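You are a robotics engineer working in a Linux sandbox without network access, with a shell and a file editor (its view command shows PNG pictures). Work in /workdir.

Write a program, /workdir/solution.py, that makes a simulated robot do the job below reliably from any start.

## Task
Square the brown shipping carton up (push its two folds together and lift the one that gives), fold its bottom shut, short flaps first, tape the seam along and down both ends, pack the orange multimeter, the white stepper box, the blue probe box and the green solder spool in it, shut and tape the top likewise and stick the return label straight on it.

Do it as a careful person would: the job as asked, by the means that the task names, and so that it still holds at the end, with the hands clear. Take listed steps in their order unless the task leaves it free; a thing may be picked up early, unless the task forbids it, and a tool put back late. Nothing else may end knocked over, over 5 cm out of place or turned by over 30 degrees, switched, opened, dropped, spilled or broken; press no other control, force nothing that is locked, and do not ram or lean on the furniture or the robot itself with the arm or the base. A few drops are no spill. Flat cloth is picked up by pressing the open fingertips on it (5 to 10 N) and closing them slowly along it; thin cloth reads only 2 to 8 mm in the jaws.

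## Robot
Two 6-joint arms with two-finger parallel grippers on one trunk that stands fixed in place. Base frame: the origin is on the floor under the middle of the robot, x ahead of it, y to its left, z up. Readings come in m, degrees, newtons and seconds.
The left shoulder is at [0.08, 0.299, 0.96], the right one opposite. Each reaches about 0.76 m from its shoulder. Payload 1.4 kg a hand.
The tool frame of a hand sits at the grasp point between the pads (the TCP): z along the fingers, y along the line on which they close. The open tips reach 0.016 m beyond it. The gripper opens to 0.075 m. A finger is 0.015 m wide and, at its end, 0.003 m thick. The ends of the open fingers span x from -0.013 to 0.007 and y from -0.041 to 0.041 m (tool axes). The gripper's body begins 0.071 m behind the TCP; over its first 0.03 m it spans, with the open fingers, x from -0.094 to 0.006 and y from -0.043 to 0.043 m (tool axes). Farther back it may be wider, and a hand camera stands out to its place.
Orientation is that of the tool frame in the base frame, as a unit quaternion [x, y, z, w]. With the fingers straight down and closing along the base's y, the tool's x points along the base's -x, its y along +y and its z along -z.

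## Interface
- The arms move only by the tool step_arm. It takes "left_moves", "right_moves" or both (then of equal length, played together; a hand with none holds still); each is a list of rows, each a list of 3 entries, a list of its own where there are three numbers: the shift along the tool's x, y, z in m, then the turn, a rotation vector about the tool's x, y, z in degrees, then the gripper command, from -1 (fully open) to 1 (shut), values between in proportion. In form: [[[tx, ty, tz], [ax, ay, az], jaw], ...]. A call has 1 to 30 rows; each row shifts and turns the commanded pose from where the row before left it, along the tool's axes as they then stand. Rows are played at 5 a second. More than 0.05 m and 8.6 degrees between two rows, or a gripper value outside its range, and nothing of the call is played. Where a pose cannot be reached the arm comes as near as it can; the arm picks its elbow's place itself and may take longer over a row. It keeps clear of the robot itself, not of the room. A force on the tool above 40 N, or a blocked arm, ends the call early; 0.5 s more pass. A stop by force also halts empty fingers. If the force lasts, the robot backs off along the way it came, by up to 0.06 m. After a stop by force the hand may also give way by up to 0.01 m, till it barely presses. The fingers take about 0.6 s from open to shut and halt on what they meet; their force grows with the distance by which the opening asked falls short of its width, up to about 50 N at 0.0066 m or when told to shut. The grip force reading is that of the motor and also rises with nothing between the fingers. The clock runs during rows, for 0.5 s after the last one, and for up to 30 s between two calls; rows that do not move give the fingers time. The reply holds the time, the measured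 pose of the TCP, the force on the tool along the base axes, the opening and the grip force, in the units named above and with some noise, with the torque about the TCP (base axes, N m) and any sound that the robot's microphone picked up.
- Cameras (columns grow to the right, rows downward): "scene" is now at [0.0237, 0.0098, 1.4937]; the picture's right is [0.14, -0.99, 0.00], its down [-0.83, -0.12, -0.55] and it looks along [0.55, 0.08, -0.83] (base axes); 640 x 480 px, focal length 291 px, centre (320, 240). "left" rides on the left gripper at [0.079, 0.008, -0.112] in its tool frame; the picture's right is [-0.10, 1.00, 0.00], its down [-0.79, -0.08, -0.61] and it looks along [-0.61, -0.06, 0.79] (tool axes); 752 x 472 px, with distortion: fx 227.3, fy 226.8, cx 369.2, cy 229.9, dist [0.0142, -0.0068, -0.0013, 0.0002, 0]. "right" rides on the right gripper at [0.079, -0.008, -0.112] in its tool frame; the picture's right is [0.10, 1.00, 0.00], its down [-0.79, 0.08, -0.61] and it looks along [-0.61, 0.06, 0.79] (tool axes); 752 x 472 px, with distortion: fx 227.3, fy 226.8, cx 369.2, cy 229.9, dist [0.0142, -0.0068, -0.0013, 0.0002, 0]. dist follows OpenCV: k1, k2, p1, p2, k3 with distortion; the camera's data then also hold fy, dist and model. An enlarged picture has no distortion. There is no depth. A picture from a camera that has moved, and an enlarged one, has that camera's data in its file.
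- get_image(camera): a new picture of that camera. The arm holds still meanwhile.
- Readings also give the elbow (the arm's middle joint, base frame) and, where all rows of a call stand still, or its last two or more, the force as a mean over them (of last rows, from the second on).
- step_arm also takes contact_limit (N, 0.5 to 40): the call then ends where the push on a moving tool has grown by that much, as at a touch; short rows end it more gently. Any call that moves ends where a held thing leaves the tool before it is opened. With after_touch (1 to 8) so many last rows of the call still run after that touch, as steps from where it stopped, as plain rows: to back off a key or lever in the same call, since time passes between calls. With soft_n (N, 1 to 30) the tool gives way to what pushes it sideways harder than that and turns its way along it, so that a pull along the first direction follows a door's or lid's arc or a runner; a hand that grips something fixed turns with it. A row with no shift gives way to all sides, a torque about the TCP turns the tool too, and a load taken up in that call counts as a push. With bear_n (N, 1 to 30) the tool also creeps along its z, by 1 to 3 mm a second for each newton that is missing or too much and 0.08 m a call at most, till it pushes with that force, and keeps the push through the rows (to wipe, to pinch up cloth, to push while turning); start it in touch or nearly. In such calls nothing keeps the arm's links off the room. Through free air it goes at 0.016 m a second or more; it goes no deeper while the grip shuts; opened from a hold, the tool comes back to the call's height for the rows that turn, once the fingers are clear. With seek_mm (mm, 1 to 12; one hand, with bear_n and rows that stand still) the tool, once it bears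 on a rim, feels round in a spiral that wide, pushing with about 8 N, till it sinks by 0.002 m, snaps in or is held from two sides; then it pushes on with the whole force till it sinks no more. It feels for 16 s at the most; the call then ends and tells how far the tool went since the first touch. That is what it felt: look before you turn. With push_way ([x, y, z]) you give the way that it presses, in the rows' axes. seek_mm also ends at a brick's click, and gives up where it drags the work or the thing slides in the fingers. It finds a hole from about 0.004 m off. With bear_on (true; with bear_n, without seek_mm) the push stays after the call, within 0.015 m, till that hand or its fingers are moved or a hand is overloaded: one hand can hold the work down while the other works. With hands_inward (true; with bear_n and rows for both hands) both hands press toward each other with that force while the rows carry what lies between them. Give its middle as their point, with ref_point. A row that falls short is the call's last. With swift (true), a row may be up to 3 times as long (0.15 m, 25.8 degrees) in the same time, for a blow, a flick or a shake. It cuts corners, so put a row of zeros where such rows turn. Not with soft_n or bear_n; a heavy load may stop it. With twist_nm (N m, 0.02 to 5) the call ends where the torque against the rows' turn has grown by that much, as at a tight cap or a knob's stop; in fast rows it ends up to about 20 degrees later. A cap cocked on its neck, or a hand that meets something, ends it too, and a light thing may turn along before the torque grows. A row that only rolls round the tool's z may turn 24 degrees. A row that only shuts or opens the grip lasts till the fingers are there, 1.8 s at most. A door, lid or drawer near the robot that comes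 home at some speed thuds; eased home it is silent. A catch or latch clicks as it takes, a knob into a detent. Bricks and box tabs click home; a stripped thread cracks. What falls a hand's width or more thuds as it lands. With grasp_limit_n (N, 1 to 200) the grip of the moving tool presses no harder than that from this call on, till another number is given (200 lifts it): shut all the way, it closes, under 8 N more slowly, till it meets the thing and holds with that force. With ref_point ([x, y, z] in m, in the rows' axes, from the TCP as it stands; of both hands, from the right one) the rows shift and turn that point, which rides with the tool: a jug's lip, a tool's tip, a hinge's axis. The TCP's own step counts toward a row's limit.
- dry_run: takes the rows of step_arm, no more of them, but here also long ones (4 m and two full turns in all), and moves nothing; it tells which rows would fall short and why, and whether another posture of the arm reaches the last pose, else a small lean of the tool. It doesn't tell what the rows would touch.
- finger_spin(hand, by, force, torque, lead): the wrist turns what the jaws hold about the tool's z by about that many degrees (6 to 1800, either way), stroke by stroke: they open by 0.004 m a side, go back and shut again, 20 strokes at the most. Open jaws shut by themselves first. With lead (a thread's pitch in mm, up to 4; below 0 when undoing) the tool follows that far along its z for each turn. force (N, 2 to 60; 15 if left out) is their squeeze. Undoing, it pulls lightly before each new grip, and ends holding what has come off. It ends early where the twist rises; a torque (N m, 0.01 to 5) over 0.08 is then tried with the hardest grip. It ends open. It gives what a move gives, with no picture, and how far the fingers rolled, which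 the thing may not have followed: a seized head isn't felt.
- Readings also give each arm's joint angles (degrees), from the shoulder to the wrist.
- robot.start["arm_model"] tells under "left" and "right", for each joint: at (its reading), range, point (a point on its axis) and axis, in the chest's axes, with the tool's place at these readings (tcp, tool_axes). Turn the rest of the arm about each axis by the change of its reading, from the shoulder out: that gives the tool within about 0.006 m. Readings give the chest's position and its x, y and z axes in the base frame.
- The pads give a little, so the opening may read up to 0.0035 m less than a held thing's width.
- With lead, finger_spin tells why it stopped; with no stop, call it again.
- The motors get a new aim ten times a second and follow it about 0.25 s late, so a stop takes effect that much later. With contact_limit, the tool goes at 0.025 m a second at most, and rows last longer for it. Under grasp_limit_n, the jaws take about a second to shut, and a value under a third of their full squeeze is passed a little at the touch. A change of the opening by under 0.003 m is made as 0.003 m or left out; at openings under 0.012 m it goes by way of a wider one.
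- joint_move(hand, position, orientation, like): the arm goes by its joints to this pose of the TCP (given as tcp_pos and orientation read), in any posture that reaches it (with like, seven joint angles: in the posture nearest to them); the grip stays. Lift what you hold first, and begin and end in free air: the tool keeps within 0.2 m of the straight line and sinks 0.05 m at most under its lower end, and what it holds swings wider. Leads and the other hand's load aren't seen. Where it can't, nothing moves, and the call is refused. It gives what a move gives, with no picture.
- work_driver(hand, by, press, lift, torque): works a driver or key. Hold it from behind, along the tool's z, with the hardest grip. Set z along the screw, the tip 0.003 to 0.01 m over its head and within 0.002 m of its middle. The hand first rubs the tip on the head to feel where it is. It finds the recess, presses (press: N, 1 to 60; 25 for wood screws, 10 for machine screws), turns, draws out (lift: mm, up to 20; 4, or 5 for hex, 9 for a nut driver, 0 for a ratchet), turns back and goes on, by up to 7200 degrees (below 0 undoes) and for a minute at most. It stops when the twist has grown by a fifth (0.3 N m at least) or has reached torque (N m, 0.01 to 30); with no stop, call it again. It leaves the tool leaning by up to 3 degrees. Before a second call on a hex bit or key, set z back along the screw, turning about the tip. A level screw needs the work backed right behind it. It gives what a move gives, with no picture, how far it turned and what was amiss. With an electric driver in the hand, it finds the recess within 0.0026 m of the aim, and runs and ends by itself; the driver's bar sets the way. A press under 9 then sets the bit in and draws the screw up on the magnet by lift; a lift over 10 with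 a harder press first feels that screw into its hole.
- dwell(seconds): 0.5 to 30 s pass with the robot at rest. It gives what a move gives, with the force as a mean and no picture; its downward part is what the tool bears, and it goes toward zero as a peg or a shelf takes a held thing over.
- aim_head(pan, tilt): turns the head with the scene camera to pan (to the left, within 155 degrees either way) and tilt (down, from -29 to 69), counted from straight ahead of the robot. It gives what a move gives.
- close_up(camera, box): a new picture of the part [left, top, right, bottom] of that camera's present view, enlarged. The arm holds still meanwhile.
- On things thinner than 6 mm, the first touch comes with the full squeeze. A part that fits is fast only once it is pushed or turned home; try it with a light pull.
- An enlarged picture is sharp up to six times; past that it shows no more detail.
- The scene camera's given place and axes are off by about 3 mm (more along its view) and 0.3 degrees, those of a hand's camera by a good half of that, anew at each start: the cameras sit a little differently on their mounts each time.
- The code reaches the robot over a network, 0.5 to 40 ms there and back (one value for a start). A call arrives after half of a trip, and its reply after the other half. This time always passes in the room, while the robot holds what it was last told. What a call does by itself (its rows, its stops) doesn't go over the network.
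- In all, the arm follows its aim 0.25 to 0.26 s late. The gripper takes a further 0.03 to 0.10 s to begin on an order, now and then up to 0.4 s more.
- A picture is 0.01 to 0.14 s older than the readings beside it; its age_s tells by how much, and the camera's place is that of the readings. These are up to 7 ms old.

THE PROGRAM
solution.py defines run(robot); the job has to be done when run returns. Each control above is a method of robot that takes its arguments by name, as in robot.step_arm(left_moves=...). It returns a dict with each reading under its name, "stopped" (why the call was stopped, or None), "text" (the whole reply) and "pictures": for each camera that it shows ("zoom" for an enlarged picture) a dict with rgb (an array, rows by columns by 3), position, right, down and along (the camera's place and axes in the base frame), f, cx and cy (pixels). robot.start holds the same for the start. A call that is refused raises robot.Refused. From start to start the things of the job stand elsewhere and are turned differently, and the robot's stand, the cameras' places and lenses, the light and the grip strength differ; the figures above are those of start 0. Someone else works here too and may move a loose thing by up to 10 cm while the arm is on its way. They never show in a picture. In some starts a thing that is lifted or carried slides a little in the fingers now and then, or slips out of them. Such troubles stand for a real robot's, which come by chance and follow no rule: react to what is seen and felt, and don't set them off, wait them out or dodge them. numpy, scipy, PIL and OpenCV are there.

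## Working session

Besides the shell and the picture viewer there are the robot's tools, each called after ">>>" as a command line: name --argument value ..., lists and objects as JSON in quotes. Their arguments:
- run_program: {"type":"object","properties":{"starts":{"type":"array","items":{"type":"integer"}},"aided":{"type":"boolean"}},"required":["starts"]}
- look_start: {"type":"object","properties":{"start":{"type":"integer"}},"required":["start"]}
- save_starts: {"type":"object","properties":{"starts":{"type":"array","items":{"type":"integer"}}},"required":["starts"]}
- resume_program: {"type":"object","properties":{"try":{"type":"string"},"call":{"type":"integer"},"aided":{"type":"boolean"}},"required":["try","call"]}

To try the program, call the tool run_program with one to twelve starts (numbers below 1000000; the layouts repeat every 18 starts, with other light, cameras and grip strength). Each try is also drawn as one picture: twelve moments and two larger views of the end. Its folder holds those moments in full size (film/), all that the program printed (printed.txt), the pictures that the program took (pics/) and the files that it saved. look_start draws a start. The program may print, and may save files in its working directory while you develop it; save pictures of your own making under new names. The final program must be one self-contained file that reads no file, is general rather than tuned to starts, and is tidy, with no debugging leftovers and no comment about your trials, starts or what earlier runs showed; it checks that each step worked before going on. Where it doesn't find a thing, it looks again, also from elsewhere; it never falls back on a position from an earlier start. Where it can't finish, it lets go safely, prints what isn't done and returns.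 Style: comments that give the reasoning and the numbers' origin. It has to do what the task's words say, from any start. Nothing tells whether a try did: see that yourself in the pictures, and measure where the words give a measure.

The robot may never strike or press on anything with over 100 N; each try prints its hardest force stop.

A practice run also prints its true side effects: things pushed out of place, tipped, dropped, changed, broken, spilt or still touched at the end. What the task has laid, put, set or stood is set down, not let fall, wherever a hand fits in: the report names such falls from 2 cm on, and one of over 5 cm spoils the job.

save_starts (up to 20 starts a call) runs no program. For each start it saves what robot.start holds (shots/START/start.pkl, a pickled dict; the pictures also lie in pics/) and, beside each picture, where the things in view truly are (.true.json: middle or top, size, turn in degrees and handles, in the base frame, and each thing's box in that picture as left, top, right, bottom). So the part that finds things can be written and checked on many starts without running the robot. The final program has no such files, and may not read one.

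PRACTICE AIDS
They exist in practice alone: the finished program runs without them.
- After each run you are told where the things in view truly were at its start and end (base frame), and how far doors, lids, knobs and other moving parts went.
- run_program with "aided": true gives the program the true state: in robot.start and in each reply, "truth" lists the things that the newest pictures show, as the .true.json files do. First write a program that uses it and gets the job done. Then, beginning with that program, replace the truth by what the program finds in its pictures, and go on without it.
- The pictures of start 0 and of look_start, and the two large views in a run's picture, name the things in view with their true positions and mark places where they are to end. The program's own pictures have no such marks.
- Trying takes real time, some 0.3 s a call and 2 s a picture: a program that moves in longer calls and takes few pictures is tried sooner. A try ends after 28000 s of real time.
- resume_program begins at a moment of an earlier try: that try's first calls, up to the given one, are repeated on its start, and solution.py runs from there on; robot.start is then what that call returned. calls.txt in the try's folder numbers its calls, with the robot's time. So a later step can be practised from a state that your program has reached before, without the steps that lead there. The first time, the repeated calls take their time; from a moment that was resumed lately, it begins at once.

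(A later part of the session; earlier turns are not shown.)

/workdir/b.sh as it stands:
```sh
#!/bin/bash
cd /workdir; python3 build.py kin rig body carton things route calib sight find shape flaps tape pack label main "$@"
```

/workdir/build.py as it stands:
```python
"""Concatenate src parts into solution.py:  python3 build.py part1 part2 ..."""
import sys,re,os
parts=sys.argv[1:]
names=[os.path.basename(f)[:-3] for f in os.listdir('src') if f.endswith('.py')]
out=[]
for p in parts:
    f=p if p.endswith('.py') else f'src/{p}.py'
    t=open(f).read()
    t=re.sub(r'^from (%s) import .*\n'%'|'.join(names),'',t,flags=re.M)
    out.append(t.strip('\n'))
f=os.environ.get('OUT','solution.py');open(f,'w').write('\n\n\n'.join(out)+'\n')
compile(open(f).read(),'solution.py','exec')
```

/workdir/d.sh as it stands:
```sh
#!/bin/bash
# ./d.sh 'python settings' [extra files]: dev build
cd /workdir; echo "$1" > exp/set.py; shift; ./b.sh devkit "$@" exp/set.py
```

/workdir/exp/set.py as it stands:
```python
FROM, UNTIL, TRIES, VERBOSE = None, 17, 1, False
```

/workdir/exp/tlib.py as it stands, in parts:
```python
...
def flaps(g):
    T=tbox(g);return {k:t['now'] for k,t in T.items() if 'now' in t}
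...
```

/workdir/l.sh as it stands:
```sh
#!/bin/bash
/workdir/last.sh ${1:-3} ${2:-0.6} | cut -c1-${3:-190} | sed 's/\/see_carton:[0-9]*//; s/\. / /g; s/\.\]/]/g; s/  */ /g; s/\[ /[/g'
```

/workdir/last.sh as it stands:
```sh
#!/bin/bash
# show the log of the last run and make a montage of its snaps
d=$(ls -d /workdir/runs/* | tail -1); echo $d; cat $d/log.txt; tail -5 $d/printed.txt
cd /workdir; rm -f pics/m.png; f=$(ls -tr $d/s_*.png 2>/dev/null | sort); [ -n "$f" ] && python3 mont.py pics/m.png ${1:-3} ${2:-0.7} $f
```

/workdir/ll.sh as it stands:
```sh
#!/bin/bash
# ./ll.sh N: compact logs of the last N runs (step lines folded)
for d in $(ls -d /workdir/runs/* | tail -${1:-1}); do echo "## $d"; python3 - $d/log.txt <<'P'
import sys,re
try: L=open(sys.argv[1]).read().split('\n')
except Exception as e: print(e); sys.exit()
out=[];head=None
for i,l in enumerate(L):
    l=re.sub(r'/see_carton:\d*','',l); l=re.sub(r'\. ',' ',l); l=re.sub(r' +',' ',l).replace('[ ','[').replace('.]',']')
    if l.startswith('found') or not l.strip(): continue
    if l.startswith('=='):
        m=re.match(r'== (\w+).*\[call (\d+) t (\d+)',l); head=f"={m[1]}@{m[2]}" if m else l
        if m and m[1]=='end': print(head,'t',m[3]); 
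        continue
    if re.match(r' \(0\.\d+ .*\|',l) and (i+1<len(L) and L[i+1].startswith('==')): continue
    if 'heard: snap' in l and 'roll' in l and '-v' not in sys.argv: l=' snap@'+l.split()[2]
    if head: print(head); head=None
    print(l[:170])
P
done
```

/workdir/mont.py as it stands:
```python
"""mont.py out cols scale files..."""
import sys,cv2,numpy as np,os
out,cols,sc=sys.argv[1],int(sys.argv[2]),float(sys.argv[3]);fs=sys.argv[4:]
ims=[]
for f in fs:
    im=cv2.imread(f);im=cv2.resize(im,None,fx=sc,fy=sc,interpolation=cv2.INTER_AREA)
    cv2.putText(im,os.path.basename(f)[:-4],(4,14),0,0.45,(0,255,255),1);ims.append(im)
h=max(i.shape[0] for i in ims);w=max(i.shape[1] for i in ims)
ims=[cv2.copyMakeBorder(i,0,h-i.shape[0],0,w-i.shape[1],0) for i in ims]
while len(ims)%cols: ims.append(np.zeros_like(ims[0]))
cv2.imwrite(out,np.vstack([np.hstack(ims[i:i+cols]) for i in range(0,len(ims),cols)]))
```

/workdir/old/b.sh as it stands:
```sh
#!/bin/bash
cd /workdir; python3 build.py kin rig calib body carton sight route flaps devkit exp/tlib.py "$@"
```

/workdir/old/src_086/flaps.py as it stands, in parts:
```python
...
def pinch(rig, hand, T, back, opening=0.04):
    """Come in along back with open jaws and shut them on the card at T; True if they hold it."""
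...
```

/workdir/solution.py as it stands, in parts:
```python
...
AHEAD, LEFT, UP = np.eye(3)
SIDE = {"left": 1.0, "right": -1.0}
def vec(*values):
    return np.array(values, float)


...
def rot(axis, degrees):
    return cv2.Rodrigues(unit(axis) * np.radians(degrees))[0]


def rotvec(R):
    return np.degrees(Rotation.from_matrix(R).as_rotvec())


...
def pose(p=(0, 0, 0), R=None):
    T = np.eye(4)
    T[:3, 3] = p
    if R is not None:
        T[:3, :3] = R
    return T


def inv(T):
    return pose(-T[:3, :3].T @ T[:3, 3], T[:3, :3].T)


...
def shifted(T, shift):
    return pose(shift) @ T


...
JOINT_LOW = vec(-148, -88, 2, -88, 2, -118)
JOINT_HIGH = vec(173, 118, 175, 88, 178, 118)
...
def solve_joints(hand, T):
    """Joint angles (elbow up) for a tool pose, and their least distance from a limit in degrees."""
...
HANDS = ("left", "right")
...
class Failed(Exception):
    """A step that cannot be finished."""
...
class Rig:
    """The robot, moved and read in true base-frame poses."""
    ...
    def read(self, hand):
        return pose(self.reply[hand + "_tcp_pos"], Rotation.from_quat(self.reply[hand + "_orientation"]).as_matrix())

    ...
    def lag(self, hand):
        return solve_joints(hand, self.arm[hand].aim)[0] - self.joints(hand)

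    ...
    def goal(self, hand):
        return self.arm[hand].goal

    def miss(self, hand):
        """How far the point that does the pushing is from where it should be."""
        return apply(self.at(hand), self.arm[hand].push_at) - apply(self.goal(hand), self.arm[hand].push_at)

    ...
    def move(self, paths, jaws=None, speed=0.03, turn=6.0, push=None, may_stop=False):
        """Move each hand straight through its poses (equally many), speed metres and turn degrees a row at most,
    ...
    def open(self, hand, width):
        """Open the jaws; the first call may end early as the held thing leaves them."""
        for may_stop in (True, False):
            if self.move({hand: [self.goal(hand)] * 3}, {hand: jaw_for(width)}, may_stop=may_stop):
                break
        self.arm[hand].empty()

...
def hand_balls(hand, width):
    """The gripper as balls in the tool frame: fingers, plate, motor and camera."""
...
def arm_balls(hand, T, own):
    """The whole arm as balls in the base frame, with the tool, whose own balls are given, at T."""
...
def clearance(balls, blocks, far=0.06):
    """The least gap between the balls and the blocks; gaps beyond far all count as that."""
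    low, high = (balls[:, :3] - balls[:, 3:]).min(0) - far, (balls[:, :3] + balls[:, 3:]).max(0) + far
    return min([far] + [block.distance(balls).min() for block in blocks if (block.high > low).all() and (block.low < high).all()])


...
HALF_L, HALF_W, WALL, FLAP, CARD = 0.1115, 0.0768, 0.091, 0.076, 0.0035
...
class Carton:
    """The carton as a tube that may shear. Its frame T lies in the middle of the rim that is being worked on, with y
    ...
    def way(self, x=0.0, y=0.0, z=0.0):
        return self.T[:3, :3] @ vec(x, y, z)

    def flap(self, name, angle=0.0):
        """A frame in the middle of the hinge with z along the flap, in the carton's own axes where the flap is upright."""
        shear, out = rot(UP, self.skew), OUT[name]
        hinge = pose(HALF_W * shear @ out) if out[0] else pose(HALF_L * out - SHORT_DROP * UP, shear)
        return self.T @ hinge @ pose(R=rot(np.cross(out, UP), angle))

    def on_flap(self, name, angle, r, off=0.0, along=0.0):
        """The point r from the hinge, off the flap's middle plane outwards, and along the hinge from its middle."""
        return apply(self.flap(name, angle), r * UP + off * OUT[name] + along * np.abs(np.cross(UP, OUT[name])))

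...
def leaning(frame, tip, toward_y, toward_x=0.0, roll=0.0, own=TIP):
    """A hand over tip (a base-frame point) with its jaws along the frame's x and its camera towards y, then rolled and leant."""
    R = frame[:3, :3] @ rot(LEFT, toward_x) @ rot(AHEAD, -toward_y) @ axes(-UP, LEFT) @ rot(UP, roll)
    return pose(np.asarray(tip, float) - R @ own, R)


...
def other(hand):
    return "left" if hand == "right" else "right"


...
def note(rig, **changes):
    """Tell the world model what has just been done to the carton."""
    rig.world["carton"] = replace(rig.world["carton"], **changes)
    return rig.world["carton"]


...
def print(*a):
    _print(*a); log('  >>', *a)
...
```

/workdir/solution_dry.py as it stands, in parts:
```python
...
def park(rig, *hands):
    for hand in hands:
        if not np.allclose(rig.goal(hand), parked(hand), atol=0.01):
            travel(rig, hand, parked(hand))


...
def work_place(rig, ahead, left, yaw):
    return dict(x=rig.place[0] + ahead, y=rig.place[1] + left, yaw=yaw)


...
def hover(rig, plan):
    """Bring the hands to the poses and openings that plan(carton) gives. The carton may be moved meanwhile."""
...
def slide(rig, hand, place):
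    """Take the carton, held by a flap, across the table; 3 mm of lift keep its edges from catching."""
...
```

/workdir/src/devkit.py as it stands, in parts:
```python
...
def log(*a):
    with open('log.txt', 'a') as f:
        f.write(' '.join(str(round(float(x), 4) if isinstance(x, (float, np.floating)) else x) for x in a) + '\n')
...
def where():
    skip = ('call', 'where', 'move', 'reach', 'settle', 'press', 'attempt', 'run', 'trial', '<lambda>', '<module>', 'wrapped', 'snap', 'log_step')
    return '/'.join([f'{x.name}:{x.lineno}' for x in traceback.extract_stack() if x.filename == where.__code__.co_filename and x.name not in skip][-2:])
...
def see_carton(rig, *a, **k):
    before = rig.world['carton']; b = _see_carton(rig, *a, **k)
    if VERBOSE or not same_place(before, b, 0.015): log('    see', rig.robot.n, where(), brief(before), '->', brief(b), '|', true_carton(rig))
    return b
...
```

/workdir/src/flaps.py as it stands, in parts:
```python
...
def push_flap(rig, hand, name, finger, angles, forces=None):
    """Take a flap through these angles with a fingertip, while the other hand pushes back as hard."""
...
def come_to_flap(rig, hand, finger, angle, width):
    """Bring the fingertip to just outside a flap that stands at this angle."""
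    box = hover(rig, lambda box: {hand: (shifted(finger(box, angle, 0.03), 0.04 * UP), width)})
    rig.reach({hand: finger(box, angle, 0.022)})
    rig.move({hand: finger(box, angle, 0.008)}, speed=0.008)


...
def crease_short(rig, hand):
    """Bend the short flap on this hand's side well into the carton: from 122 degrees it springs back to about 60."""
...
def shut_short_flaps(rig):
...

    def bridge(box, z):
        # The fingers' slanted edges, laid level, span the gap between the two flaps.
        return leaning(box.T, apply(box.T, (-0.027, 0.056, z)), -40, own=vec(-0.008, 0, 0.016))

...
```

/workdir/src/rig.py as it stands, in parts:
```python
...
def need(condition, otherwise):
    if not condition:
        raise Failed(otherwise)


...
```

```bash
cd /workdir && ./ll.sh 4
```

```text
## /workdir/runs/110_start19
=1@114
 see 168 square_up:1438 (0.426 -0.099 3.6) sk-6.0 lying f0 n0 -> (0.444 -0.097 5.6) sk-4.5 lying f0 n0 | [0.446, -0.089, 0.742] y-84 t0 
=6@319
 snap@draw_strip:1820/roll:1786
=11@546
 >> mishap: the probe box cannot be reached
 at mishap [550] l: p[0.24 0.56 1.064] miss[0.1 0.1 4.4] F[5 5 3] w0.0 r: p[0.232 -0.557 1.066] miss[-8.7 3.2 5.8] F[1 -0 -0] w0.0749
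 [0.504, -0.06, 0.787] y-127 t90 
## /workdir/runs/110_start20
=1@114
 STOPPED call 142 square_up:1406 stopped in row 4 (right hand): the force on the tool passed its limit at 40 N (the readings are from after the
=6@313
 snap@draw_strip:1820/roll:1786
=10@481
 >> mishap: the left hand has missed the stepper box
 at mishap [490] l: p[0.429 0.474 0.778] miss[-0.5 -1 -1.4] F[-1 -1 3] w0.0 r: p[0.232 -0.555 1.063] miss[-8.3 4.7 3.2] F[1 -1 0] w0.0748
 [0.509, -0.055, 0.787] y-127 t90 
## /workdir/runs/110_start21
=1@113
 see 129 drag_flat:1374 (0.480 -0.070 -8.0) sk-88.3 lying f0 n0 -> (0.480 -0.064 1.5) sk-88.5 lying f0 n0 | [0.483, 0.01, 0.742] y-89 t0 
 see 144 drag_flat:1374 (0.480 -0.070 -8.0) sk-88.5 lying f0 n0 -> (0.480 -0.064 1.5) sk-88.5 lying f0 n0 | [0.483, 0.01, 0.742] y-89 t0 
 see 159 drag_flat:1374 (0.480 -0.070 -8.0) sk-88.5 lying f0 n0 -> (0.480 -0.064 1.4) sk-88.5 lying f0 n0 | [0.484, 0.01, 0.742] y-89 t0 
=6@350
 STOPPED call 385 draw_strip:1801/roll:1786 stopped in row 6 (left hand): the arm was blocked (hand on something outside); the commanded pose is now the m
 >> mishap: stopped in row 6 (left hand): the arm was blocked (hand on something outside); the commanded pose is now the measured one
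 at mishap [385] l: p[0.411 -0.004 0.931] miss[0 0 0] F[1 -0 1] w0.0502 r: p[0.588 -0.119 1.078] miss[0 0 0] F[-0 -0 -2] w0.0218
 [0.397, -0.082, 0.861] y-34 t90 RB=90 BB=81 LW=88 LB=89 fB=76 
## /workdir/runs/110_start22
=4@203
 see 225 shut_short_flaps:1591 (0.433 0.003 -0.4) sk-8.0 f0 n0 -> (0.435 -0.032 -1.4) sk11.3 f0 n0 | [0.368, -0.043, 0.862] y-92 t90 LW=100 
 >> mishap: the carton is not to be seen as it should be
 at mishap [250] l: p[0.484 0.081 0.952] miss[-0.7 -1.8 2.5] F[-1 -2 4] w0.0022 r: p[0.236 -0.56 1.064] miss[-3.6 -0.4 4.4] F[5 -4 5] w0.0297
 [0.359, -0.043, 0.864] y-79 t91 LB=3 LW=80 
```

```bash
cd /workdir && python3 mont.py pics/m.png 3 0.6 runs/110_start22/s_*step3* runs/110_start22/s_*mishap* runs/110_start21/s_*mishap* ; sed -n '222,252p' runs/110_start22/calls.txt | cut -c1-100 | awk '{printf "%s | ", $0} END {print ""}' | sed 's/  */ /g' | cut -c1-1500; grep -n "def shut_short_flaps" solution.py; sed -n 1591p solution.py
```

```text
222 364.9 s step_arm | 223 367.7 s step_arm | 224 368.8 s step_arm | 225 368.9 s close_up | 226 372.5 s step_arm | 227 372.6 s close_up | 228 378.9 s step_arm | 229 379.0 s close_up | 230 379.2 s close_up | 231 379.8 s close_up | 232 386.3 s step_arm | 233 386.3 s close_up | 234 388.3 s step_arm | 235 389.4 s step_arm | 236 390.6 s step_arm | 237 391.7 s step_arm | 238 393.7 s step_arm | 239 394.6 s step_arm | 240 396.4 s step_arm | 241 397.7 s step_arm | 242 398.7 s step_arm | 243 400.8 s step_arm | 244 402.0 s step_arm | 245 403.1 s step_arm | 246 404.2 s step_arm | 247 404.3 s close_up | 248 404.6 s close_up | 249 412.5 s step_arm | 250 412.5 s close_up | 251 413.4 s close_up | 252 413.4 s get_image | 
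1582:def shut_short_flaps(rig):
        see_carton(rig, "skew")Traceback (most recent call last):
  File "/workdir/mont.py", line 6, in <module>
    im=cv2.imread(f);im=cv2.resize(im,None,fx=sc,fy=sc,interpolation=cv2.INTER_AREA)
                        ~~~~~~~~~~^^^^^^^^^^^^^^^^^^^^^^^^^^^^^^^^^^^^^^^^^^^^^^^^^^
cv2.error: OpenCV(4.12.0) /io/opencv/modules/imgproc/src/resize.cpp:4208: error: (-215:Assertion failed) !ssize.empty() in function 'resize'
```

```bash
cd /workdir && python3 mont.py pics/m.png 3 0.6 runs/110_start22/s_*step3*.png runs/110_start22/s_*mishap*.png runs/110_start21/s_*mishap*.png ; ls runs/110_start22/pics | tail -12
```

```text
267_zoom.json
267_zoom.png
282_zoom.json
282_zoom.png
283_zoom.json
283_zoom.png
285_zoom.json
285_zoom.png
286_zoom.json
286_zoom.png
287_left.json
287_left.png
```

View /workdir/pics/m.png

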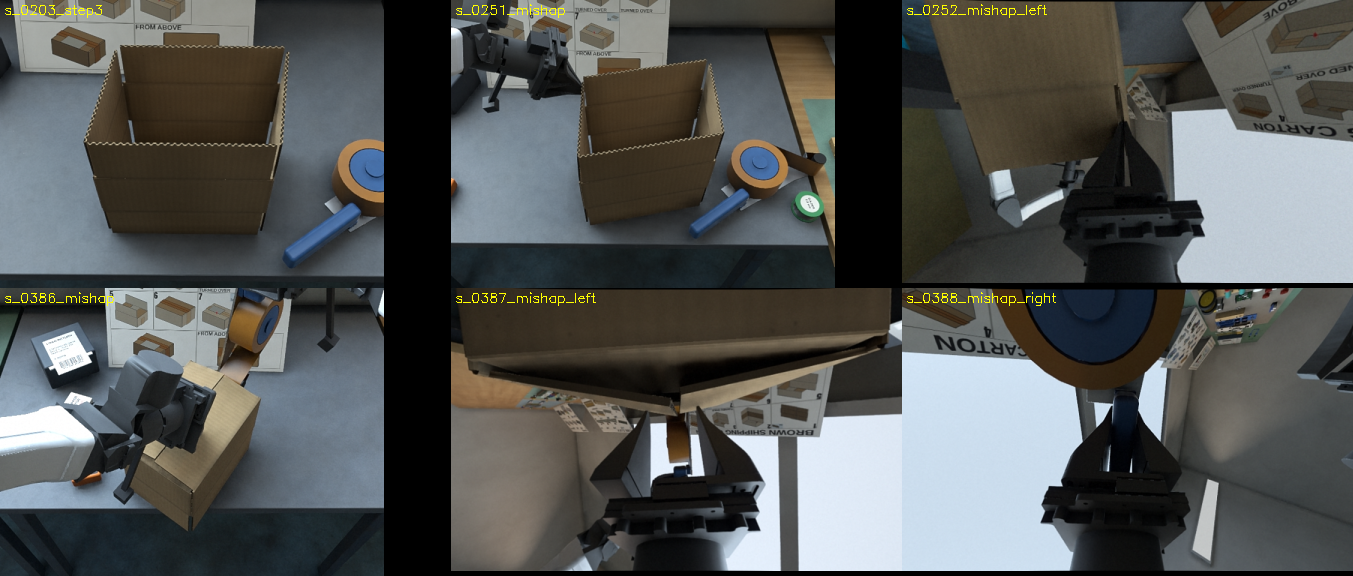

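```bash
cd /workdir && ./d.sh 'FROM, UNTIL, TRIES, VERBOSE, SNAPS = ("110_start22","4"), 4, 1, True, False; film("push_flap", "come_to_flap", half=0.17)
_cs = crease_short
def crease_short(rig, hand):
    _cs(rig, hand); raise Stop'; grep "==" runs/110_start22/log.txt | tail -1
```

```text
== 4 fold the bottom's short flaps [call 203 t 331]
```

>>> resume_program --try "110_start22" --call 203 --aided true

```text
start 22: the program ran to its end; ended at 370 s after 29 calls; force stops 0; side effects: pc carton back bottom is still touched; picture: runs/111_start22/film.png
truly, at the start (base frame, m): brown shipping carton middle [0.468, 0.128, 0.742], turned -78.0 degrees; orange multimeter middle [0.406, 0.39, 0.755], turned 167.0 degrees; brown shipping carton inside top [0.43, 0.12, 0.818], turned -78.0 degrees; white stepper box middle [0.376, 0.506, 0.759], turned -147.0 degrees; blue probe box middle [0.531, 0.438, 0.752], turned -86.0 degrees; green solder spool middle [0.371, -0.354, 0.754], turned -171.0 degrees; return label middle [0.637, 0.428, 0.815], turned -111.0 degrees; brown shipping carton back bottom flap middle [0.417, -0.036, 0.751], turned to 0.0 degrees (shut 90.0, open 0.0); brown shipping carton front bottom flap middle [0.386, 0.111, 0.742], turned to 0.0 degrees (shut 90.0, open 0.0); brown shipping carton left bottom flap middle [0.383, 0.146, 0.748], turned to 0.0 degrees (shut 90.0, open 0.0); brown shipping carton back wall middle [0.499, -0.018, 0.751], turned to 178.0 degrees (shut 90.0, open 0.0); brown shipping carton left wall middle [0.461, 0.163, 0.748], turned to 2.0 degrees (shut 90.0, open 0.0); white sleeve middle [0.399, 0.636, 0.762], turned 90.0 degrees; white sleeve middle [0.399, 0.662, 0.762], turned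 90.0 degrees; white sleeve middle [0.399, 0.688, 0.762], turned 90.0 degrees; white sleeve middle [0.399, 0.714, 0.762], turned 90.0 degrees
truly, at the end (base frame, m): brown shipping carton middle [0.369, -0.012, 0.861], turned -93.0 degrees; orange multimeter middle [0.406, 0.39, 0.755], turned 167.0 degrees; brown shipping carton inside top [0.445, -0.016, 0.901], turned -93.0 degrees; white stepper box middle [0.376, 0.506, 0.759], turned -147.0 degrees; blue probe box middle [0.531, 0.438, 0.752], turned -86.0 degrees; green solder spool middle [0.371, -0.354, 0.754], turned -171.0 degrees; return label middle [0.637, 0.428, 0.815], turned -111.0 degrees; brown shipping carton back bottom flap middle [0.523, -0.02, 0.945], turned to -0.9 degrees (shut 90.0, open 0.0); brown shipping carton left bottom flap middle [0.452, 0.096, 0.941], turned to 0.8 degrees (shut 90.0, open 0.0); brown shipping carton right bottom flap middle [0.44, -0.127, 0.941], turned to -0.0 degrees (shut 90.0, open 0.0); brown shipping carton back wall middle [0.522, -0.02, 0.861], turned to 90.0 degrees (shut 90.0, open 0.0); brown shipping carton right wall middle [0.44, -0.127, 0.861], turned to 90.0 degrees (shut 90.0, open 0.0); brown shipping carton front bottom flap middle [0.369, -0.012, 0.945], turned to 0.7 degrees (shut 90.0, open 0.0); brown shipping carton left wall middle [0.452, 0.096, 0.861], turned to 90.0 degrees (shut 90.0, open 0.0); brown shipping carton back top flap middle [0.522, -0.02, 0.778], turned to 0.7 degrees (shut 90.0, open 0.0); brown shipping carton right top flap middle [0.44, -0.127, 0.782], turned to -0.0 degrees (shut 90.0, open 0.0)
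truly, parts that move: brown shipping carton back bottom flap turns from 90 (shut) to 0 (open) degrees: 0 at the start, -8.8 to 0.4 on the way, -0.9 at the end; brown shipping carton front bottom flap turns from 90 (shut) to 0 (open) degrees: 0 at the start, 0 to 0.8 on the way, 0.7 at the end; brown shipping carton left bottom flap turns from 90 (shut) to 0 (open) degrees: 0 at the start, 0 to 14 on the way, 0.8 at the end; brown shipping carton back wall turns from 90 (shut) to 0 (open) degrees: 178 at the start, 45 to 178 on the way, 90 at the end; brown shipping carton left wall turns from 90 (shut) to 0 (open) degrees: 2 at the start, 2 to 135 on the way, 90 at the end; brown shipping carton back top flap turns from 90 (shut) to 0 (open) degrees: 0 at the start, 0 to 3.2 on the way, 0.7 at the end; brown shipping carton left top flap turns from 90 (shut) to 0 (open) degrees: 0 at the start, 0 to 0 on the way, 0 at the end; brown shipping carton front top flap turns from 90 (shut) to 0 (open) degrees: 0 at the start, 0 to 2.2 on the way, 1.4 at the end
```

```bash
cd /workdir && ./l.sh 3 0.7 250
```

```text
/workdir/runs/111_start22
== 4 fold the bottom's short flaps [call 203 t 331]
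 see 206 shut_short_flaps:1584 (0.432 0.003 -0.6) sk-7.7 f0 n0 -> (0.433 0.003 -0.6) sk-7.8 f0 n0 | [0.364, 0.016, 0.861] y-90 t90 
 see 214 shut_short_flaps:1589 (0.433 0.003 -0.6) sk-7.8 f0 n0 -> (0.432 0.003 -0.7) sk-7.9 f0 n0 | [0.363, 0.017, 0.862] y-91 t90 LW=82 
 come_to_flap:1559 [218] [0.364, 0.018, 0.862] y-91 t90 LW=82 l: tip[0.49 0.126 0.96 ] miss[-1 -2 1] F[0 2 4]
 come_to_flap:1560 [223] [0.364, 0.018, 0.862] y-91 t90 LW=82 l: tip[0.488 0.115 0.961] miss[-1 -0 2] F[-8 3 -3]
 push_flap:1552 [225] [0.366, -0.037, 0.862] y-92 t90 LB=14 LW=102 l: tip[0.48 0.083 0.963] miss[-4 2 3] F[-7 9 -0] r: tip[0.51 -0.047 0.954] miss[2 -4 -1] F[-3 -4 1]
 push_flap:1552 [227] [0.37, -0.044, 0.862] y-93 t90 LB=14 LW=104 l: tip[0.461 0.083 0.92 ] miss[-19 28 -20] F[0 8 5] r: tip[0.513 -0.052 0.954] miss[5 -9 -1] F[0 -4 4]
 push_flap:1552 [229] [0.377, -0.06, 0.861] y-95 t90 LB=14 LW=107 BT=3 l: tip[0.481 0.079 0.892] miss[2 26 16] F[-4 8 16] r: tip[0.519 -0.064 0.954] miss[11 -20 -1] F[7 -2 6]
 push_flap:1552 [231] [0.383, -0.083, 0.863] y-94 t91 LB=5 LW=116 l: tip[0.478 0.068 0.941] miss[-2 10 -4] F[-1 0 -4] r: tip[0.517 -0.062 0.954] miss[9 -19 -1] F[2 -4 4]
```

```bash
cd /workdir && python3 - <<'E'
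p='src/flaps.py'; s=open(p).read()
old=s[s.index("def crease_short"):s.index("def shut_short_flaps")]
new='''def crease_short(rig, hand):
    """Bend the short flap on this hand's side well into the carton: from 122 degrees it springs back to about 60.
    The carton shears under the push, the less the nearer to the held corner that is; the finger makes up for this give."""
    def finger(box, angle, off=0.006):
        reach = np.interp(angle, (0, 45, 90), (0.056, 0.066, 0.06))
        inward = give * np.interp(angle, (0, 15, 45, 90), (0, 1, 1, 0)) * box.way(y=-SIDE[hand])
        return leaning(box.T, box.on_flap(hand, angle, reach, off, 0.061) + inward, SIDE[hand] * 32, -20, 90 - 90 * SIDE[hand])

    for give in (0.01, 0.022):
        come_to_flap(rig, hand, finger, 0, 0.0)
        for angles in ((0, 7, 15, 22, 30), (45, 60)):
            push_flap(rig, hand, hand, finger, angles)
        # On a flap that has stayed stiff the finger slides down some 40 mm off its way.
        if np.linalg.norm(rig.miss(hand)) < 0.025:
            break
        push_flap(rig, hand, hand, finger, (30, 0, -15), (0, 0, 0))
        see_carton(rig, "skew")
    else:
        raise Failed("the %s short flap does not bend" % hand)
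    push_flap(rig, hand, hand, finger, (75, 90, 105, 122))
    push_flap(rig, hand, hand, finger, (100, 75, 55), (2, 0, 0))
    box = note(rig, **{hand: 60.0})
    rig.move({hand: shifted(rig.goal(hand), box.way(0, 0.03 * SIDE[hand], 0.07))})


'''
s=s.replace(old,new); open(p,'w').write(s)
p='src/devkit.py'; s=open(p).read()
s+='''def trace_lag(*names):
    plain = Rig.move
    def wrapped(self, paths, *a, **k):
        aims = {h: self.arm[h].aim for h in paths}
        try: return plain(self, paths, *a, **k)
        finally:
            w = where()
            if any(n in w for n in names):
                def d(h):
                    g = inv(self.read(h)) @ self.arm[h].aim
                    return f"{h[0]}: lag{self.lag(h).round(0)} {1000*np.linalg.norm(g[:3,3]):.0f}mm {np.linalg.norm(rotvec(g[:3,:3])):.0f}d"
                log('   ', w.split('/')[0][-4:], f'[{self.robot.n}]', *[d(h) for h in paths])
    Rig.move = wrapped
'''
open(p,'w').write(s)
E
./d.sh 'FROM, UNTIL, TRIES, VERBOSE, SNAPS = ("110_start22","4"), 6, 1, False, True; trace_lag("draw_strip", "astride", "beside")
_pf = push_flap
def push_flap(rig, hand, name, *a, **k):
    _pf(rig, hand, name, *a, **k)
    if name in HANDS: rig.look("scene", (300,200,340,230)); log("   ", name, a[1], true_carton(rig).partition("t9")[2], (1000*rig.miss(hand)).round(0), (1000*rig.miss(other(hand))).round(0))
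'; sed -i 's/    if name in HANDS: rig.look("scene", (300,200,340,230));/    if name in HANDS: look_at(rig, rig.world["carton"].T[:3,3], 0.2);/' solution.py; cat runs/110_start21/calls.txt | sed -n 383,386p
```

```text
383 658.2 s step_arm
384 660.5 s step_arm
385 662.7 s step_arm
386 662.8 s close_up
```

>>> resume_program --try "110_start22" --call 203 --aided true

```text
start 22: the program ran to its end; ended at 454 s after 89 calls; force stops 0; side effects: pc carton back bottom is still touched; pc carton left bottom is still touched; pc carton right bottom is still touched; picture: runs/112_start22/film.png
truly, at the start (base frame, m): brown shipping carton middle [0.468, 0.128, 0.742], turned -78.0 degrees; orange multimeter middle [0.406, 0.39, 0.755], turned 167.0 degrees; brown shipping carton inside top [0.43, 0.12, 0.818], turned -78.0 degrees; white stepper box middle [0.376, 0.506, 0.759], turned -147.0 degrees; blue probe box middle [0.531, 0.438, 0.752], turned -86.0 degrees; green solder spool middle [0.371, -0.354, 0.754], turned -171.0 degrees; return label middle [0.637, 0.428, 0.815], turned -111.0 degrees; brown shipping carton back bottom flap middle [0.417, -0.036, 0.751], turned to 0.0 degrees (shut 90.0, open 0.0); brown shipping carton front bottom flap middle [0.386, 0.111, 0.742], turned to 0.0 degrees (shut 90.0, open 0.0); brown shipping carton left bottom flap middle [0.383, 0.146, 0.748], turned to 0.0 degrees (shut 90.0, open 0.0); brown shipping carton back wall middle [0.499, -0.018, 0.751], turned to 178.0 degrees (shut 90.0, open 0.0); brown shipping carton left wall middle [0.461, 0.163, 0.748], turned to 2.0 degrees (shut 90.0, open 0.0); white sleeve middle [0.399, 0.636, 0.762], turned 90.0 degrees; white sleeve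 middle [0.399, 0.662, 0.762], turned 90.0 degrees; white sleeve middle [0.399, 0.688, 0.762], turned 90.0 degrees; white sleeve middle [0.399, 0.714, 0.762], turned 90.0 degrees
truly, at the end (base frame, m): brown shipping carton middle [0.456, 0.09, 0.861], turned -71.0 degrees; orange multimeter middle [0.406, 0.39, 0.755], turned 167.0 degrees; brown shipping carton inside top [0.528, 0.114, 0.902], turned -71.0 degrees; white stepper box middle [0.376, 0.506, 0.759], turned -147.0 degrees; blue probe box middle [0.531, 0.438, 0.752], turned -86.0 degrees; green solder spool middle [0.371, -0.354, 0.754], turned -171.0 degrees; return label middle [0.637, 0.428, 0.815], turned -111.0 degrees; brown shipping carton front bottom flap middle [0.45, 0.088, 0.944], turned to -6.7 degrees (shut 90.0, open 0.0); brown shipping carton left bottom flap middle [0.462, 0.131, 0.941], turned to 7.6 degrees (shut 90.0, open 0.0); brown shipping carton left wall middle [0.467, 0.135, 0.861], turned to 16.5 degrees (shut 90.0, open 0.0); brown shipping carton back bottom flap middle [0.544, -0.032, 0.945], turned to -0.9 degrees (shut 90.0, open 0.0); brown shipping carton back wall middle [0.545, -0.032, 0.861], turned to 163.5 degrees (shut 90.0, open 0.0); brown shipping carton right bottom flap middle [0.534, -0.076, 0.941], turned to 1.9 degrees (shut 90.0, open 0.0); brown shipping carton left top flap middle [0.468, 0.135, 0.781], turned to 0.0 degrees (shut 90.0, open 0.0); brown shipping carton right wall middle [0.534, -0.076, 0.861], turned to 16.5 degrees (shut 90.0, open 0.0); brown shipping carton front top flap middle [0.45, 0.088, 0.777], turned to -10.4 degrees (shut 90.0, open 0.0)
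truly, parts that move: brown shipping carton back bottom flap turns from 90 (shut) to 0 (open) degrees: 0 at the start, -2.6 to 1.2 on the way, -0.9 at the end; brown shipping carton front bottom flap turns from 90 (shut) to 0 (open) degrees: 0 at the start, -6.7 to 0.8 on the way, -6.7 at the end; brown shipping carton left bottom flap turns from 90 (shut) to 0 (open) degrees: 0 at the start, 0 to 22.3 on the way, 7.6 at the end; brown shipping carton back wall turns from 90 (shut) to 0 (open) degrees: 178 at the start, 81.6 to 178 on the way, 163.5 at the end; brown shipping carton left wall turns from 90 (shut) to 0 (open) degrees: 2 at the start, 2 to 98.4 on the way, 16.5 at the end; brown shipping carton right bottom flap turns from 90 (shut) to 0 (open) degrees: -0 at the start, -0 to 7.5 on the way, 1.9 at the end; brown shipping carton right wall turns from 90 (shut) to 0 (open) degrees: 81.6 at the start, 16.4 to 98.4 on the way, 16.5 at the end; brown shipping carton back top flap turns from 90 (shut) to 0 (open) degrees: 0.3 at the start, 0.3 to 1.4 on the way, 1.4 at the end
mishap: stopped in row 10 (right hand): the arm was blocked; the commanded pose is now the measured one
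```

```bash
cd /workdir && ./l.sh 3 0.6 150
```

```text
/workdir/runs/112_start22
== 4 fold the bottom's short flaps [call 203 t 331]
 left (0, 7, 15, 22, 30) 0 LB=20 LW=98 [-2 5 0] [3 -6 1]
 left (45, 60) 0 LB=22 LW=98 [-12 33 -18] [5 -12 2]
 left (30, 0, -15) 0 LB=8 LW=88 [0 -0 -1] [5 -12 2]
 see 228 crease_short:1584 (0.432 0.003 -0.6) sk-7.9 f0 n0 -> (0.437 -0.016 -1.9) sk-0.8 f0 n0 | [0.367, -0.008, 0.862] y-92 t90 LB
 left (0, 7, 15, 22, 30) 0 LB=9 LW=88 [-6 -21 4] [-2 1 2]
 left (45, 60) 0 LB=9 LW=88 [-16 -12 -12] [-2 2 2]
 left (75, 90, 105, 122) 0 LB=4 LW=80 [-18 10 -17] [-1 -3 2]
 left (100, 75, 55) 0 LB=7 LW=80 [1 -1 -2] [-0 -3 2]
 see 244 shut_short_flaps:1602 (0.437 -0.016 -1.9) sk-0.8 f0 n0 -> (0.434 0.011 -2.1) sk-2.9 f0 n0 | [0.365, 0.02, 0.862] y-91 t90 
 right (0, 7, 15, 22, 30) [-10 -8 -6] [6 11 1]
 right (45, 60) [-17 -1 -12] [7 11 1]
 right (75, 90, 105, 122) [-16 -12 -15] [10 15 -0]
 right (100, 75, 55) [-2 -4 -5] [11 15 0]
 see 281 shut_short_flaps:1613 (0.438 -0.042 8.2) sk-2.9 f0 n0 -> (0.483 0.018 14.4) sk-59.8 f0 n0 | [0.434, 0.075, 0.861] y-75 t88
 STOPPED call 289 shut_short_flaps:1617 stopped in row 10 (right hand): the arm was blocked; the commanded pose is now the measured one
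 >> mishap: stopped in row 10 (right hand): the arm was blocked; the commanded pose is now the measured one
 at mishap [289] l: p[0.501 0.079 0.948] miss[12.1 15.4 -1.5] F[1 -0 1] w0.0027 r: p[0.464 0.074 1.005] miss[0 0 0] F[0 -1 6] w0.0
 [0.456, 0.09, 0.861] y-71 t89 fB=-7 LB=8 LW=16 fT=-10 
mishap: stopped in row 10 (right hand): the arm was blocked; the commanded pose is now the measured one
```

```bash
cd /workdir && ./b.sh && cat > tq1.py <<'E'
from solution import *
def marg(h,T):
    q,sp=solve_joints(h,T); return min(sp+6,np.min(q-JOINT_LOW),np.min(JOINT_HIGH-q))
for under in (0,90):
  for x in (0.43,0.455):
    for name in ('left','right'):
        hand=other(name); box=Carton(x,0.0,0.0,-6.0*(not under),under=under); out=[]
        for lean,along in product((0,10,20,30),(-0.04,-0.02,0.0)):
            m=[];g=[]
            for a in (0,20,40,50,60):
                T=leaning(box.flap(name,a)@pose(R=rot(UP,90)),box.on_flap(name,a,0.045,0,along),lean)
                m.append(marg(hand,T))
                blocks=[b for b in box.blocks() if b.name!=name+' flap']
                g.append(1000*clearance(arm_balls(hand,T,hand_balls(hand,0.03 if a<35 else 0.003)),blocks))
            out.append(f"{lean},{along*1000:.0f}: m{m[0]:.0f}/{min(m[1:]):.0f} g{min(g[:3]):.0f}/{g[3]:.0f}/{g[4]:.0f}")
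        print(under,x,name,' | '.join(out))
E
python3 tq1.py
```

```text
0 0.43 left 0,-40: m-82/9 g17/15/5 | 0,-20: m-93/-15 g10/9/4 | 0,0: m-104/-28 g-4/-7/-11 | 10,-40: m-60/26 g1/-1/-2 | 10,-20: m-70/23 g20/19/3 | 10,0: m-81/13 g8/6/-1 | 20,-40: m-38/38 g-4/-7/-14 | 20,-20: m-47/36 g4/3/1 | 20,0: m-56/34 g24/21/-1 | 30,-40: m-16/45 g-5/-6/-29 | 30,-20: m-23/47 g-9/-10/-18 | 30,0: m-31/46 g10/8/-6
0 0.43 right 0,-40: m-82/-18 g8/6/0 | 0,-20: m-96/-33 g-4/-7/-19 | 0,0: m-110/-49 g-4/-7/-17 | 10,-40: m-54/22 g24/22/1 | 10,-20: m-67/13 g7/2/-3 | 10,0: m-80/-15 g-0/-6/-12 | 20,-40: m-25/38 g8/8/2 | 20,-20: m-37/35 g25/17/-4 | 20,0: m-49/29 g13/-1/-6 | 30,-40: m18/50 g-7/-8/-8 | 30,-20: m4/50 g12/12/-3 | 30,0: m-17/48 g28/11/-7
0 0.455 left 0,-40: m-97/-20 g17/15/5 | 0,-20: m-109/-33 g10/9/4 | 0,0: m-121/-46 g-4/-7/-11 | 10,-40: m-75/20 g1/-1/-2 | 10,-20: m-85/6 g20/19/3 | 10,0: m-96/-17 g8/6/-1 | 20,-40: m-51/35 g-4/-7/-14 | 20,-20: m-61/31 g4/3/1 | 20,0: m-70/23 g24/21/-1 | 30,-40: m-27/46 g-5/-6/-29 | 30,-20: m-35/45 g-9/-10/-18 | 30,0: m-44/41 g10/8/-6
0 0.455 right 0,-40: m-98/-36 g8/6/0 | 0,-20: m-112/-52 g-4/-7/-19 | 0,0: m-126/-68 g-4/-7/-17 | 10,-40: m-69/10 g24/22/1 | 10,-20: m-82/-17 g7/2/-3 | 10,0: m-96/-32 g-0/-6/-12 | 20,-40: m-38/35 g8/8/2 | 20,-20: m-51/28 g25/17/-4 | 20,0: m-63/16 g13/-1/-6 | 30,-40: m3/50 g-7/-8/-8 | 30,-20: m-18/47 g12/12/-3 | 30,0: m-30/40 g28/11/-7
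90 0.43 left 0,-40: m-55/26 g20/20/4 | 0,-20: m-68/16 g0/0/-5 | 0,0: m-82/-12 g-4/-9/-15 | 10,-40: m-29/41 g13/13/3 | 10,-20: m-41/38 g15/14/-1 | 10,0: m-53/31 g3/-2/-3 | 20,-40: m10/50 g-4/-4/-4 | 20,-20: m-13/52 g16/16/-1 | 20,0: m-24/48 g19/10/-2 | 30,-40: m31/43 g-9/-10/-20 | 30,-20: m26/45 g1/1/-7 | 30,0: m18/48 g21/16/-2
90 0.43 right 0,-40: m-55/26 g20/20/4 | 0,-20: m-68/16 g0/0/-5 | 0,0: m-82/-12 g-4/-9/-15 | 10,-40: m-29/41 g13/13/3 | 10,-20: m-41/38 g15/14/-1 | 10,0: m-53/31 g3/-2/-3 | 20,-40: m10/50 g-4/-4/-4 | 20,-20: m-13/52 g16/16/-1 | 20,0: m-24/48 g19/10/-2 | 30,-40: m31/43 g-9/-10/-20 | 30,-20: m26/45 g1/1/-7 | 30,0: m18/48 g21/16/-2
90 0.455 left 0,-40: m-71/12 g20/20/4 | 0,-20: m-85/-15 g0/0/-5 | 0,0: m-99/-31 g-4/-9/-15 | 10,-40: m-44/37 g13/13/3 | 10,-20: m-56/28 g15/14/-1 | 10,0: m-69/16 g3/-2/-3 | 20,-40: m-15/51 g-4/-4/-4 | 20,-20: m-27/47 g16/16/-1 | 20,0: m-39/40 g19/10/-2 | 30,-40: m24/46 g-9/-10/-20 | 30,-20: m15/49 g1/1/-7 | 30,0: m-5/51 g21/16/-2
90 0.455 right 0,-40: m-71/12 g20/20/4 | 0,-20: m-85/-15 g0/0/-5 | 0,0: m-99/-31 g-4/-9/-15 | 10,-40: m-44/37 g13/13/3 | 10,-20: m-56/28 g15/14/-1 | 10,0: m-69/16 g3/-2/-3 | 20,-40: m-15/51 g-4/-4/-4 | 20,-20: m-27/47 g16/16/-1 | 20,0: m-39/40 g19/10/-2 | 30,-40: m24/46 g-9/-10/-20 | 30,-20: m15/49 g1/1/-7 | 30,0: m-5/51 g21/16/-2
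```

```bash
cd /workdir && ls runs/112_start22/pics | grep png | tr '\n' ' ' ; python3 - <<'E'
import glob,cv2,numpy as np
f=sorted(glob.glob('/workdir/runs/112_start22/pics/*zoom.png'))
print(len(f))
E
```

```text
238_zoom.png 239_zoom.png 240_zoom.png 241_zoom.png 243_zoom.png 249_zoom.png 252_zoom.png 257_zoom.png 259_zoom.png 261_zoom.png 262_zoom.png 263_zoom.png 264_zoom.png 266_zoom.png 271_zoom.png 273_zoom.png 275_zoom.png 277_zoom.png 279_zoom.png 280_zoom.png 281_zoom.png 283_zoom.png 298_zoom.png 299_zoom.png 301_zoom.png 302_zoom.png 305_zoom.png 310_zoom.png 312_zoom.png 314_zoom.png 316_zoom.png 318_zoom.png 319_zoom.png 320_zoom.png 324_zoom.png 330_zoom.png 331_left.png 332_right.png 36
```

```bash
cd /workdir/runs/112_start22/pics && cat > /workdir/crop.py <<'E'
import sys,cv2,numpy as np
out,cols,sc,box=sys.argv[1],int(sys.argv[2]),float(sys.argv[3]),[int(v) for v in sys.argv[4].split(',')]
ims=[]
for f in sys.argv[5:]:
    im=cv2.imread(f)[box[1]:box[3],box[0]:box[2]]; im=cv2.resize(im,None,fx=sc,fy=sc,interpolation=cv2.INTER_AREA)
    im=np.clip(255*(im/255.)**0.75,0,255).astype(np.uint8)
    cv2.putText(im,f.split('/')[-1][:-4],(3,14),0,0.45,(0,255,255),1); ims.append(im)
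while len(ims)%cols: ims.append(0*ims[0])
cv2.imwrite(out,np.vstack([np.hstack(ims[i:i+cols]) for i in range(0,len(ims),cols)]))
E
python3 /workdir/crop.py /workdir/pics/m.png 3 0.8 80,60,580,400 257_zoom.png 259_zoom.png 271_zoom.png 305_zoom.png 310_zoom.png 312_zoom.png
```

```text
(no output)
```

View /workdir/pics/m.png

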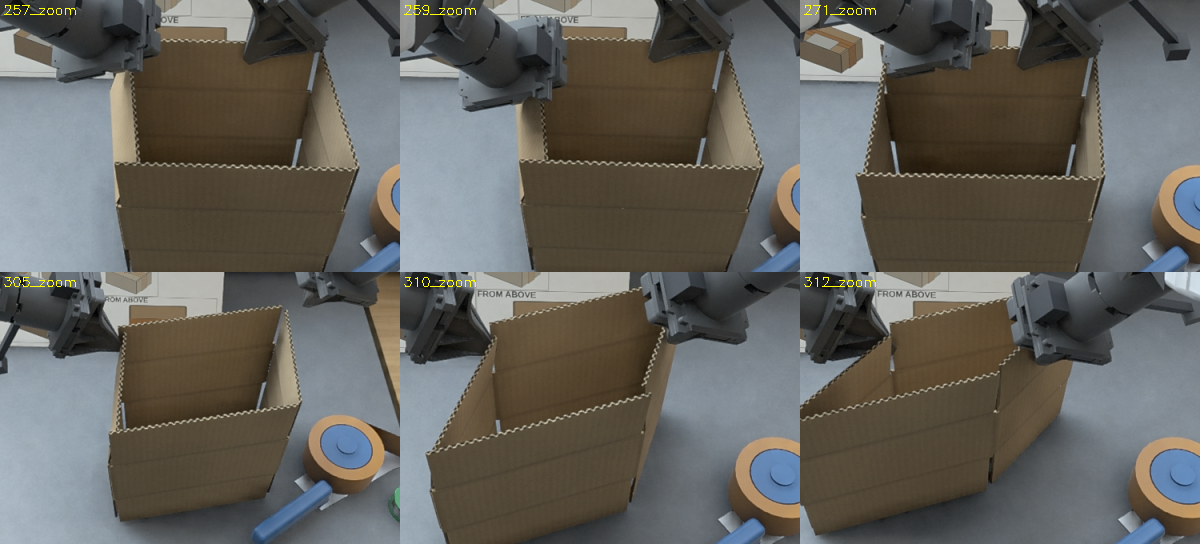

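```bash
cd /workdir && cat > tq1.py <<'E'
from solution import *
def marg(h,T):
    q,sp=solve_joints(h,T); return min(sp+6,np.min(q-JOINT_LOW),np.min(JOINT_HIGH-q))
def finger(box,hand,angle,tilt,along,up=0):
    lean=np.interp(angle,(20,60,75,90,122),(67,50,35,25,5))
    own=vec(-0.008,0,0.016)+np.interp(angle,(30,75),(0.04,0))*vec(-0.68,0,-0.73)
    return leaning(box.T,box.on_flap(hand,angle,np.interp(angle,(75,90),(FLAP,0.062)),CARD/2,along)+up*UP,SIDE[hand]*lean,tilt,90+90*SIDE[hand],own)
for under in (0,90):
  for x,y,yaw in ((0.43,0,0),(0.455,0,0),(0.455,-0.04,10)):
    for hand in HANDS:
        box=Carton(x,y,yaw,-6.0*(not under),under=under); out=[]
        for tilt,along in ((0,0),(-10,0),(-20,0.01),(-30,0.02)):
            m=[];g=[]
            for a,up in ((0,0.04),(0,0),(30,0),(60,0),(75,0),(90,0),(105,0),(122,0)):
                T=finger(box,hand,a,tilt,along,up)
                m.append(marg(hand,T))
                blocks=[b for b in box.blocks() if b.name!=hand+' flap']
                g.append(1000*clearance(arm_balls(hand,T,hand_balls(hand,0.0)),blocks))
            out.append(f"{tilt}: m{min(m[:4]):.0f}/{min(m[4:]):.0f} g{min(g[:6]):.0f}/{min(g[6:]):.0f}")
        print(under,x,yaw,hand,' | '.join(out))
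E
python3 tq1.py
```

```text
0 0.43 0 left 0: m1/0 g23/12 | -10: m3/-1 g10/9 | -20: m5/-1 g6/3 | -30: m8/-1 g5/-10
0 0.43 0 right 0: m2/1 g23/12 | -10: m3/-0 g21/9 | -20: m6/-0 g19/5 | -30: m9/1 g15/-0
0 0.455 0 left 0: m3/2 g23/12 | -10: m4/1 g10/9 | -20: m6/0 g6/3 | -30: m9/1 g5/-10
0 0.455 0 right 0: m3/3 g23/12 | -10: m4/1 g21/9 | -20: m7/1 g19/5 | -30: m10/2 g15/-0
0 0.455 10 left 0: m-24/-14 g23/12 | -10: m-19/-16 g10/9 | -20: m-13/-17 g6/3 | -30: m-8/-16 g5/-10
0 0.455 10 right 0: m-9/18 g23/12 | -10: m3/17 g21/9 | -20: m14/18 g19/5 | -30: m18/18 g15/-0
90 0.43 0 left 0: m1/1 g24/13 | -10: m3/-1 g16/10 | -20: m5/-1 g13/6 | -30: m8/-0 g12/-6
90 0.43 0 right 0: m1/1 g24/13 | -10: m3/-1 g16/10 | -20: m5/-1 g13/6 | -30: m8/-0 g12/-6
90 0.455 0 left 0: m3/2 g24/13 | -10: m4/1 g16/10 | -20: m6/1 g13/6 | -30: m9/2 g12/-6
90 0.455 0 right 0: m3/2 g24/13 | -10: m4/1 g16/10 | -20: m6/1 g13/6 | -30: m9/2 g12/-6
90 0.455 10 left 0: m-23/-14 g24/13 | -10: m-19/-16 g16/10 | -20: m-13/-16 g13/6 | -30: m-7/-15 g12/-6
90 0.455 10 right 0: m6/18 g24/13 | -10: m18/17 g16/10 | -20: m20/17 g13/6 | -30: m18/18 g12/-6
```

```bash
cd /workdir && sed -i 's/def finger(box,hand,angle,tilt,along,up=0):/def finger(box,hand,angle,tilt,along,up,roll):/; s/90+90\*SIDE\[hand\],own)/90+90*SIDE[hand]+SIDE[hand]*roll,own)/; s/for tilt,along in .*/for tilt,along,roll in ((0,0,15),(0,0,-15),(-10,0,15),(-10,0.01,15),(-10,0.0,25)):/; s/finger(box,hand,a,tilt,along,up)/finger(box,hand,a,tilt,along,up,roll)/; s/,(0.455,-0.04,10))/)/' tq1.py && python3 tq1.py
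```

```text
0 0.43 0 left 0: m16/16 g23/11 | 0: m-14/-15 g14/10 | -10: m18/14 g10/9 | -10: m18/15 g20/11 | -10: m23/24 g11/6
0 0.43 0 right 0: m17/16 g14/10 | 0: m-13/-15 g23/11 | -10: m18/15 g22/9 | -10: m19/16 g15/9 | -10: m23/25 g15/9
0 0.455 0 left 0: m18/17 g23/11 | 0: m-12/-14 g14/10 | -10: m19/16 g10/9 | -10: m19/16 g20/11 | -10: m23/26 g11/6
0 0.455 0 right 0: m18/18 g14/10 | 0: m-12/-13 g23/11 | -10: m19/17 g22/9 | -10: m20/17 g15/9 | -10: m23/27 g15/9
90 0.43 0 left 0: m17/16 g23/11 | 0: m-14/-15 g23/11 | -10: m18/15 g17/10 | -10: m18/15 g22/10 | -10: m23/25 g18/7
90 0.43 0 right 0: m17/16 g23/11 | 0: m-14/-15 g23/11 | -10: m18/15 g17/10 | -10: m18/15 g22/10 | -10: m23/25 g18/7
90 0.455 0 left 0: m18/18 g23/11 | 0: m-12/-13 g23/11 | -10: m19/16 g17/10 | -10: m20/17 g22/10 | -10: m23/26 g18/7
90 0.455 0 right 0: m18/18 g23/11 | 0: m-12/-13 g23/11 | -10: m19/16 g17/10 | -10: m20/17 g22/10 | -10: m23/26 g18/7
```

```bash
cd /workdir && python3 - <<'E'
p='src/flaps.py'; s=open(p).read()
old=s[s.index("def crease_short"):s.index("    def bridge(box, z):")]
new='''def crease_short(rig, hand):
    """Bend the short flap on this hand's side well into the carton: from 120 degrees it springs back to about 60.
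    A push from the side would shear the tube, so the fingers' slanted edges bear down on the flap's top edge, which
    slides along them; the fingertips take over once it is nearly level."""
    def contact(angle):
        return vec(-0.008, 0, 0.016) + np.interp(angle, (40, 80), (0.042, 0)) * vec(-0.68, 0, -0.73)

    def fingers(box, angle):
        point = box.on_flap(hand, angle, np.interp(angle, (80, 92), (FLAP, 0.062)), CARD / 2)
        lean = np.interp(angle, (20, 60, 75, 90, 120), (67, 50, 35, 25, 5))
        return leaning(box.T, point, SIDE[hand] * lean, 0, 90 + 105 * SIDE[hand], contact(angle))

    def bend(angles, down, inward):
        rig.arm[hand].push_at = contact(angles[-1])
        pushes = [box.way(0, -SIDE[hand] * side, -force) for force, side in zip(down, inward)]
        rig.move({hand: [fingers(box, angle) for angle in angles]}, speed=0.006, turn=4, push={hand: pushes})

    box = hover(rig, lambda box: {hand: (shifted(fingers(box, 0), 0.04 * UP), 0.0)})
    rig.reach({hand: shifted(fingers(box, 0), 0.008 * UP)})
    bend((0, 0, 0, 7, 15, 22, 30), (2, 4, 6, 7, 7, 6.5, 6), (0.5, 1, 1.5, 2, 2, 2, 1.5))
    bend((45, 60), (4.5, 4), (1, 0.7))
    # Things that are packed already lie just under the flap's edge at 112 degrees.
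    deepest = 112 if box.under else 120
    bend((70, 80, 92, 105, deepest, deepest), (3.5,) * 6, (0.5, 0.3, 0, -0.5, -1, -1))
    bend((92, 80, 60), (1.5, 0, 0), (0, 0, 0))
    rig.move({hand: shifted(rig.goal(hand), box.way(0, 0.02 * SIDE[hand], 0.06))})
    note(rig, **{hand: deepest / 2})
    park(rig, hand)
    need(getattr(see_carton(rig, "skew", otherwise=box), hand) > 45, "the %s short flap has not stayed bent" % hand)


def shut_short_flaps(rig):
    """Crease both short flaps, press them down and trap them under the far long flap."""
    if see_carton(rig, "skew").far > 20:
        return
    for hand in HANDS:
        if getattr(rig.world["carton"], hand) < 45:
            crease_short(rig, hand)
    pinch(rig, "left", far_corner, (0, 0.05, 0.03))
    slide(rig, "left", work_place(rig, -0.015, -0.01, 10.0))

'''
s=s.replace(old,new); open(p,'w').write(s)
E
./d.sh 'FROM, UNTIL, TRIES, VERBOSE, SNAPS = ("110_start22","4"), 6, 1, False, True; trace_lag("draw_strip", "astride", "beside"); film("bend", half=0.17)'
```

```text
(no output)
```

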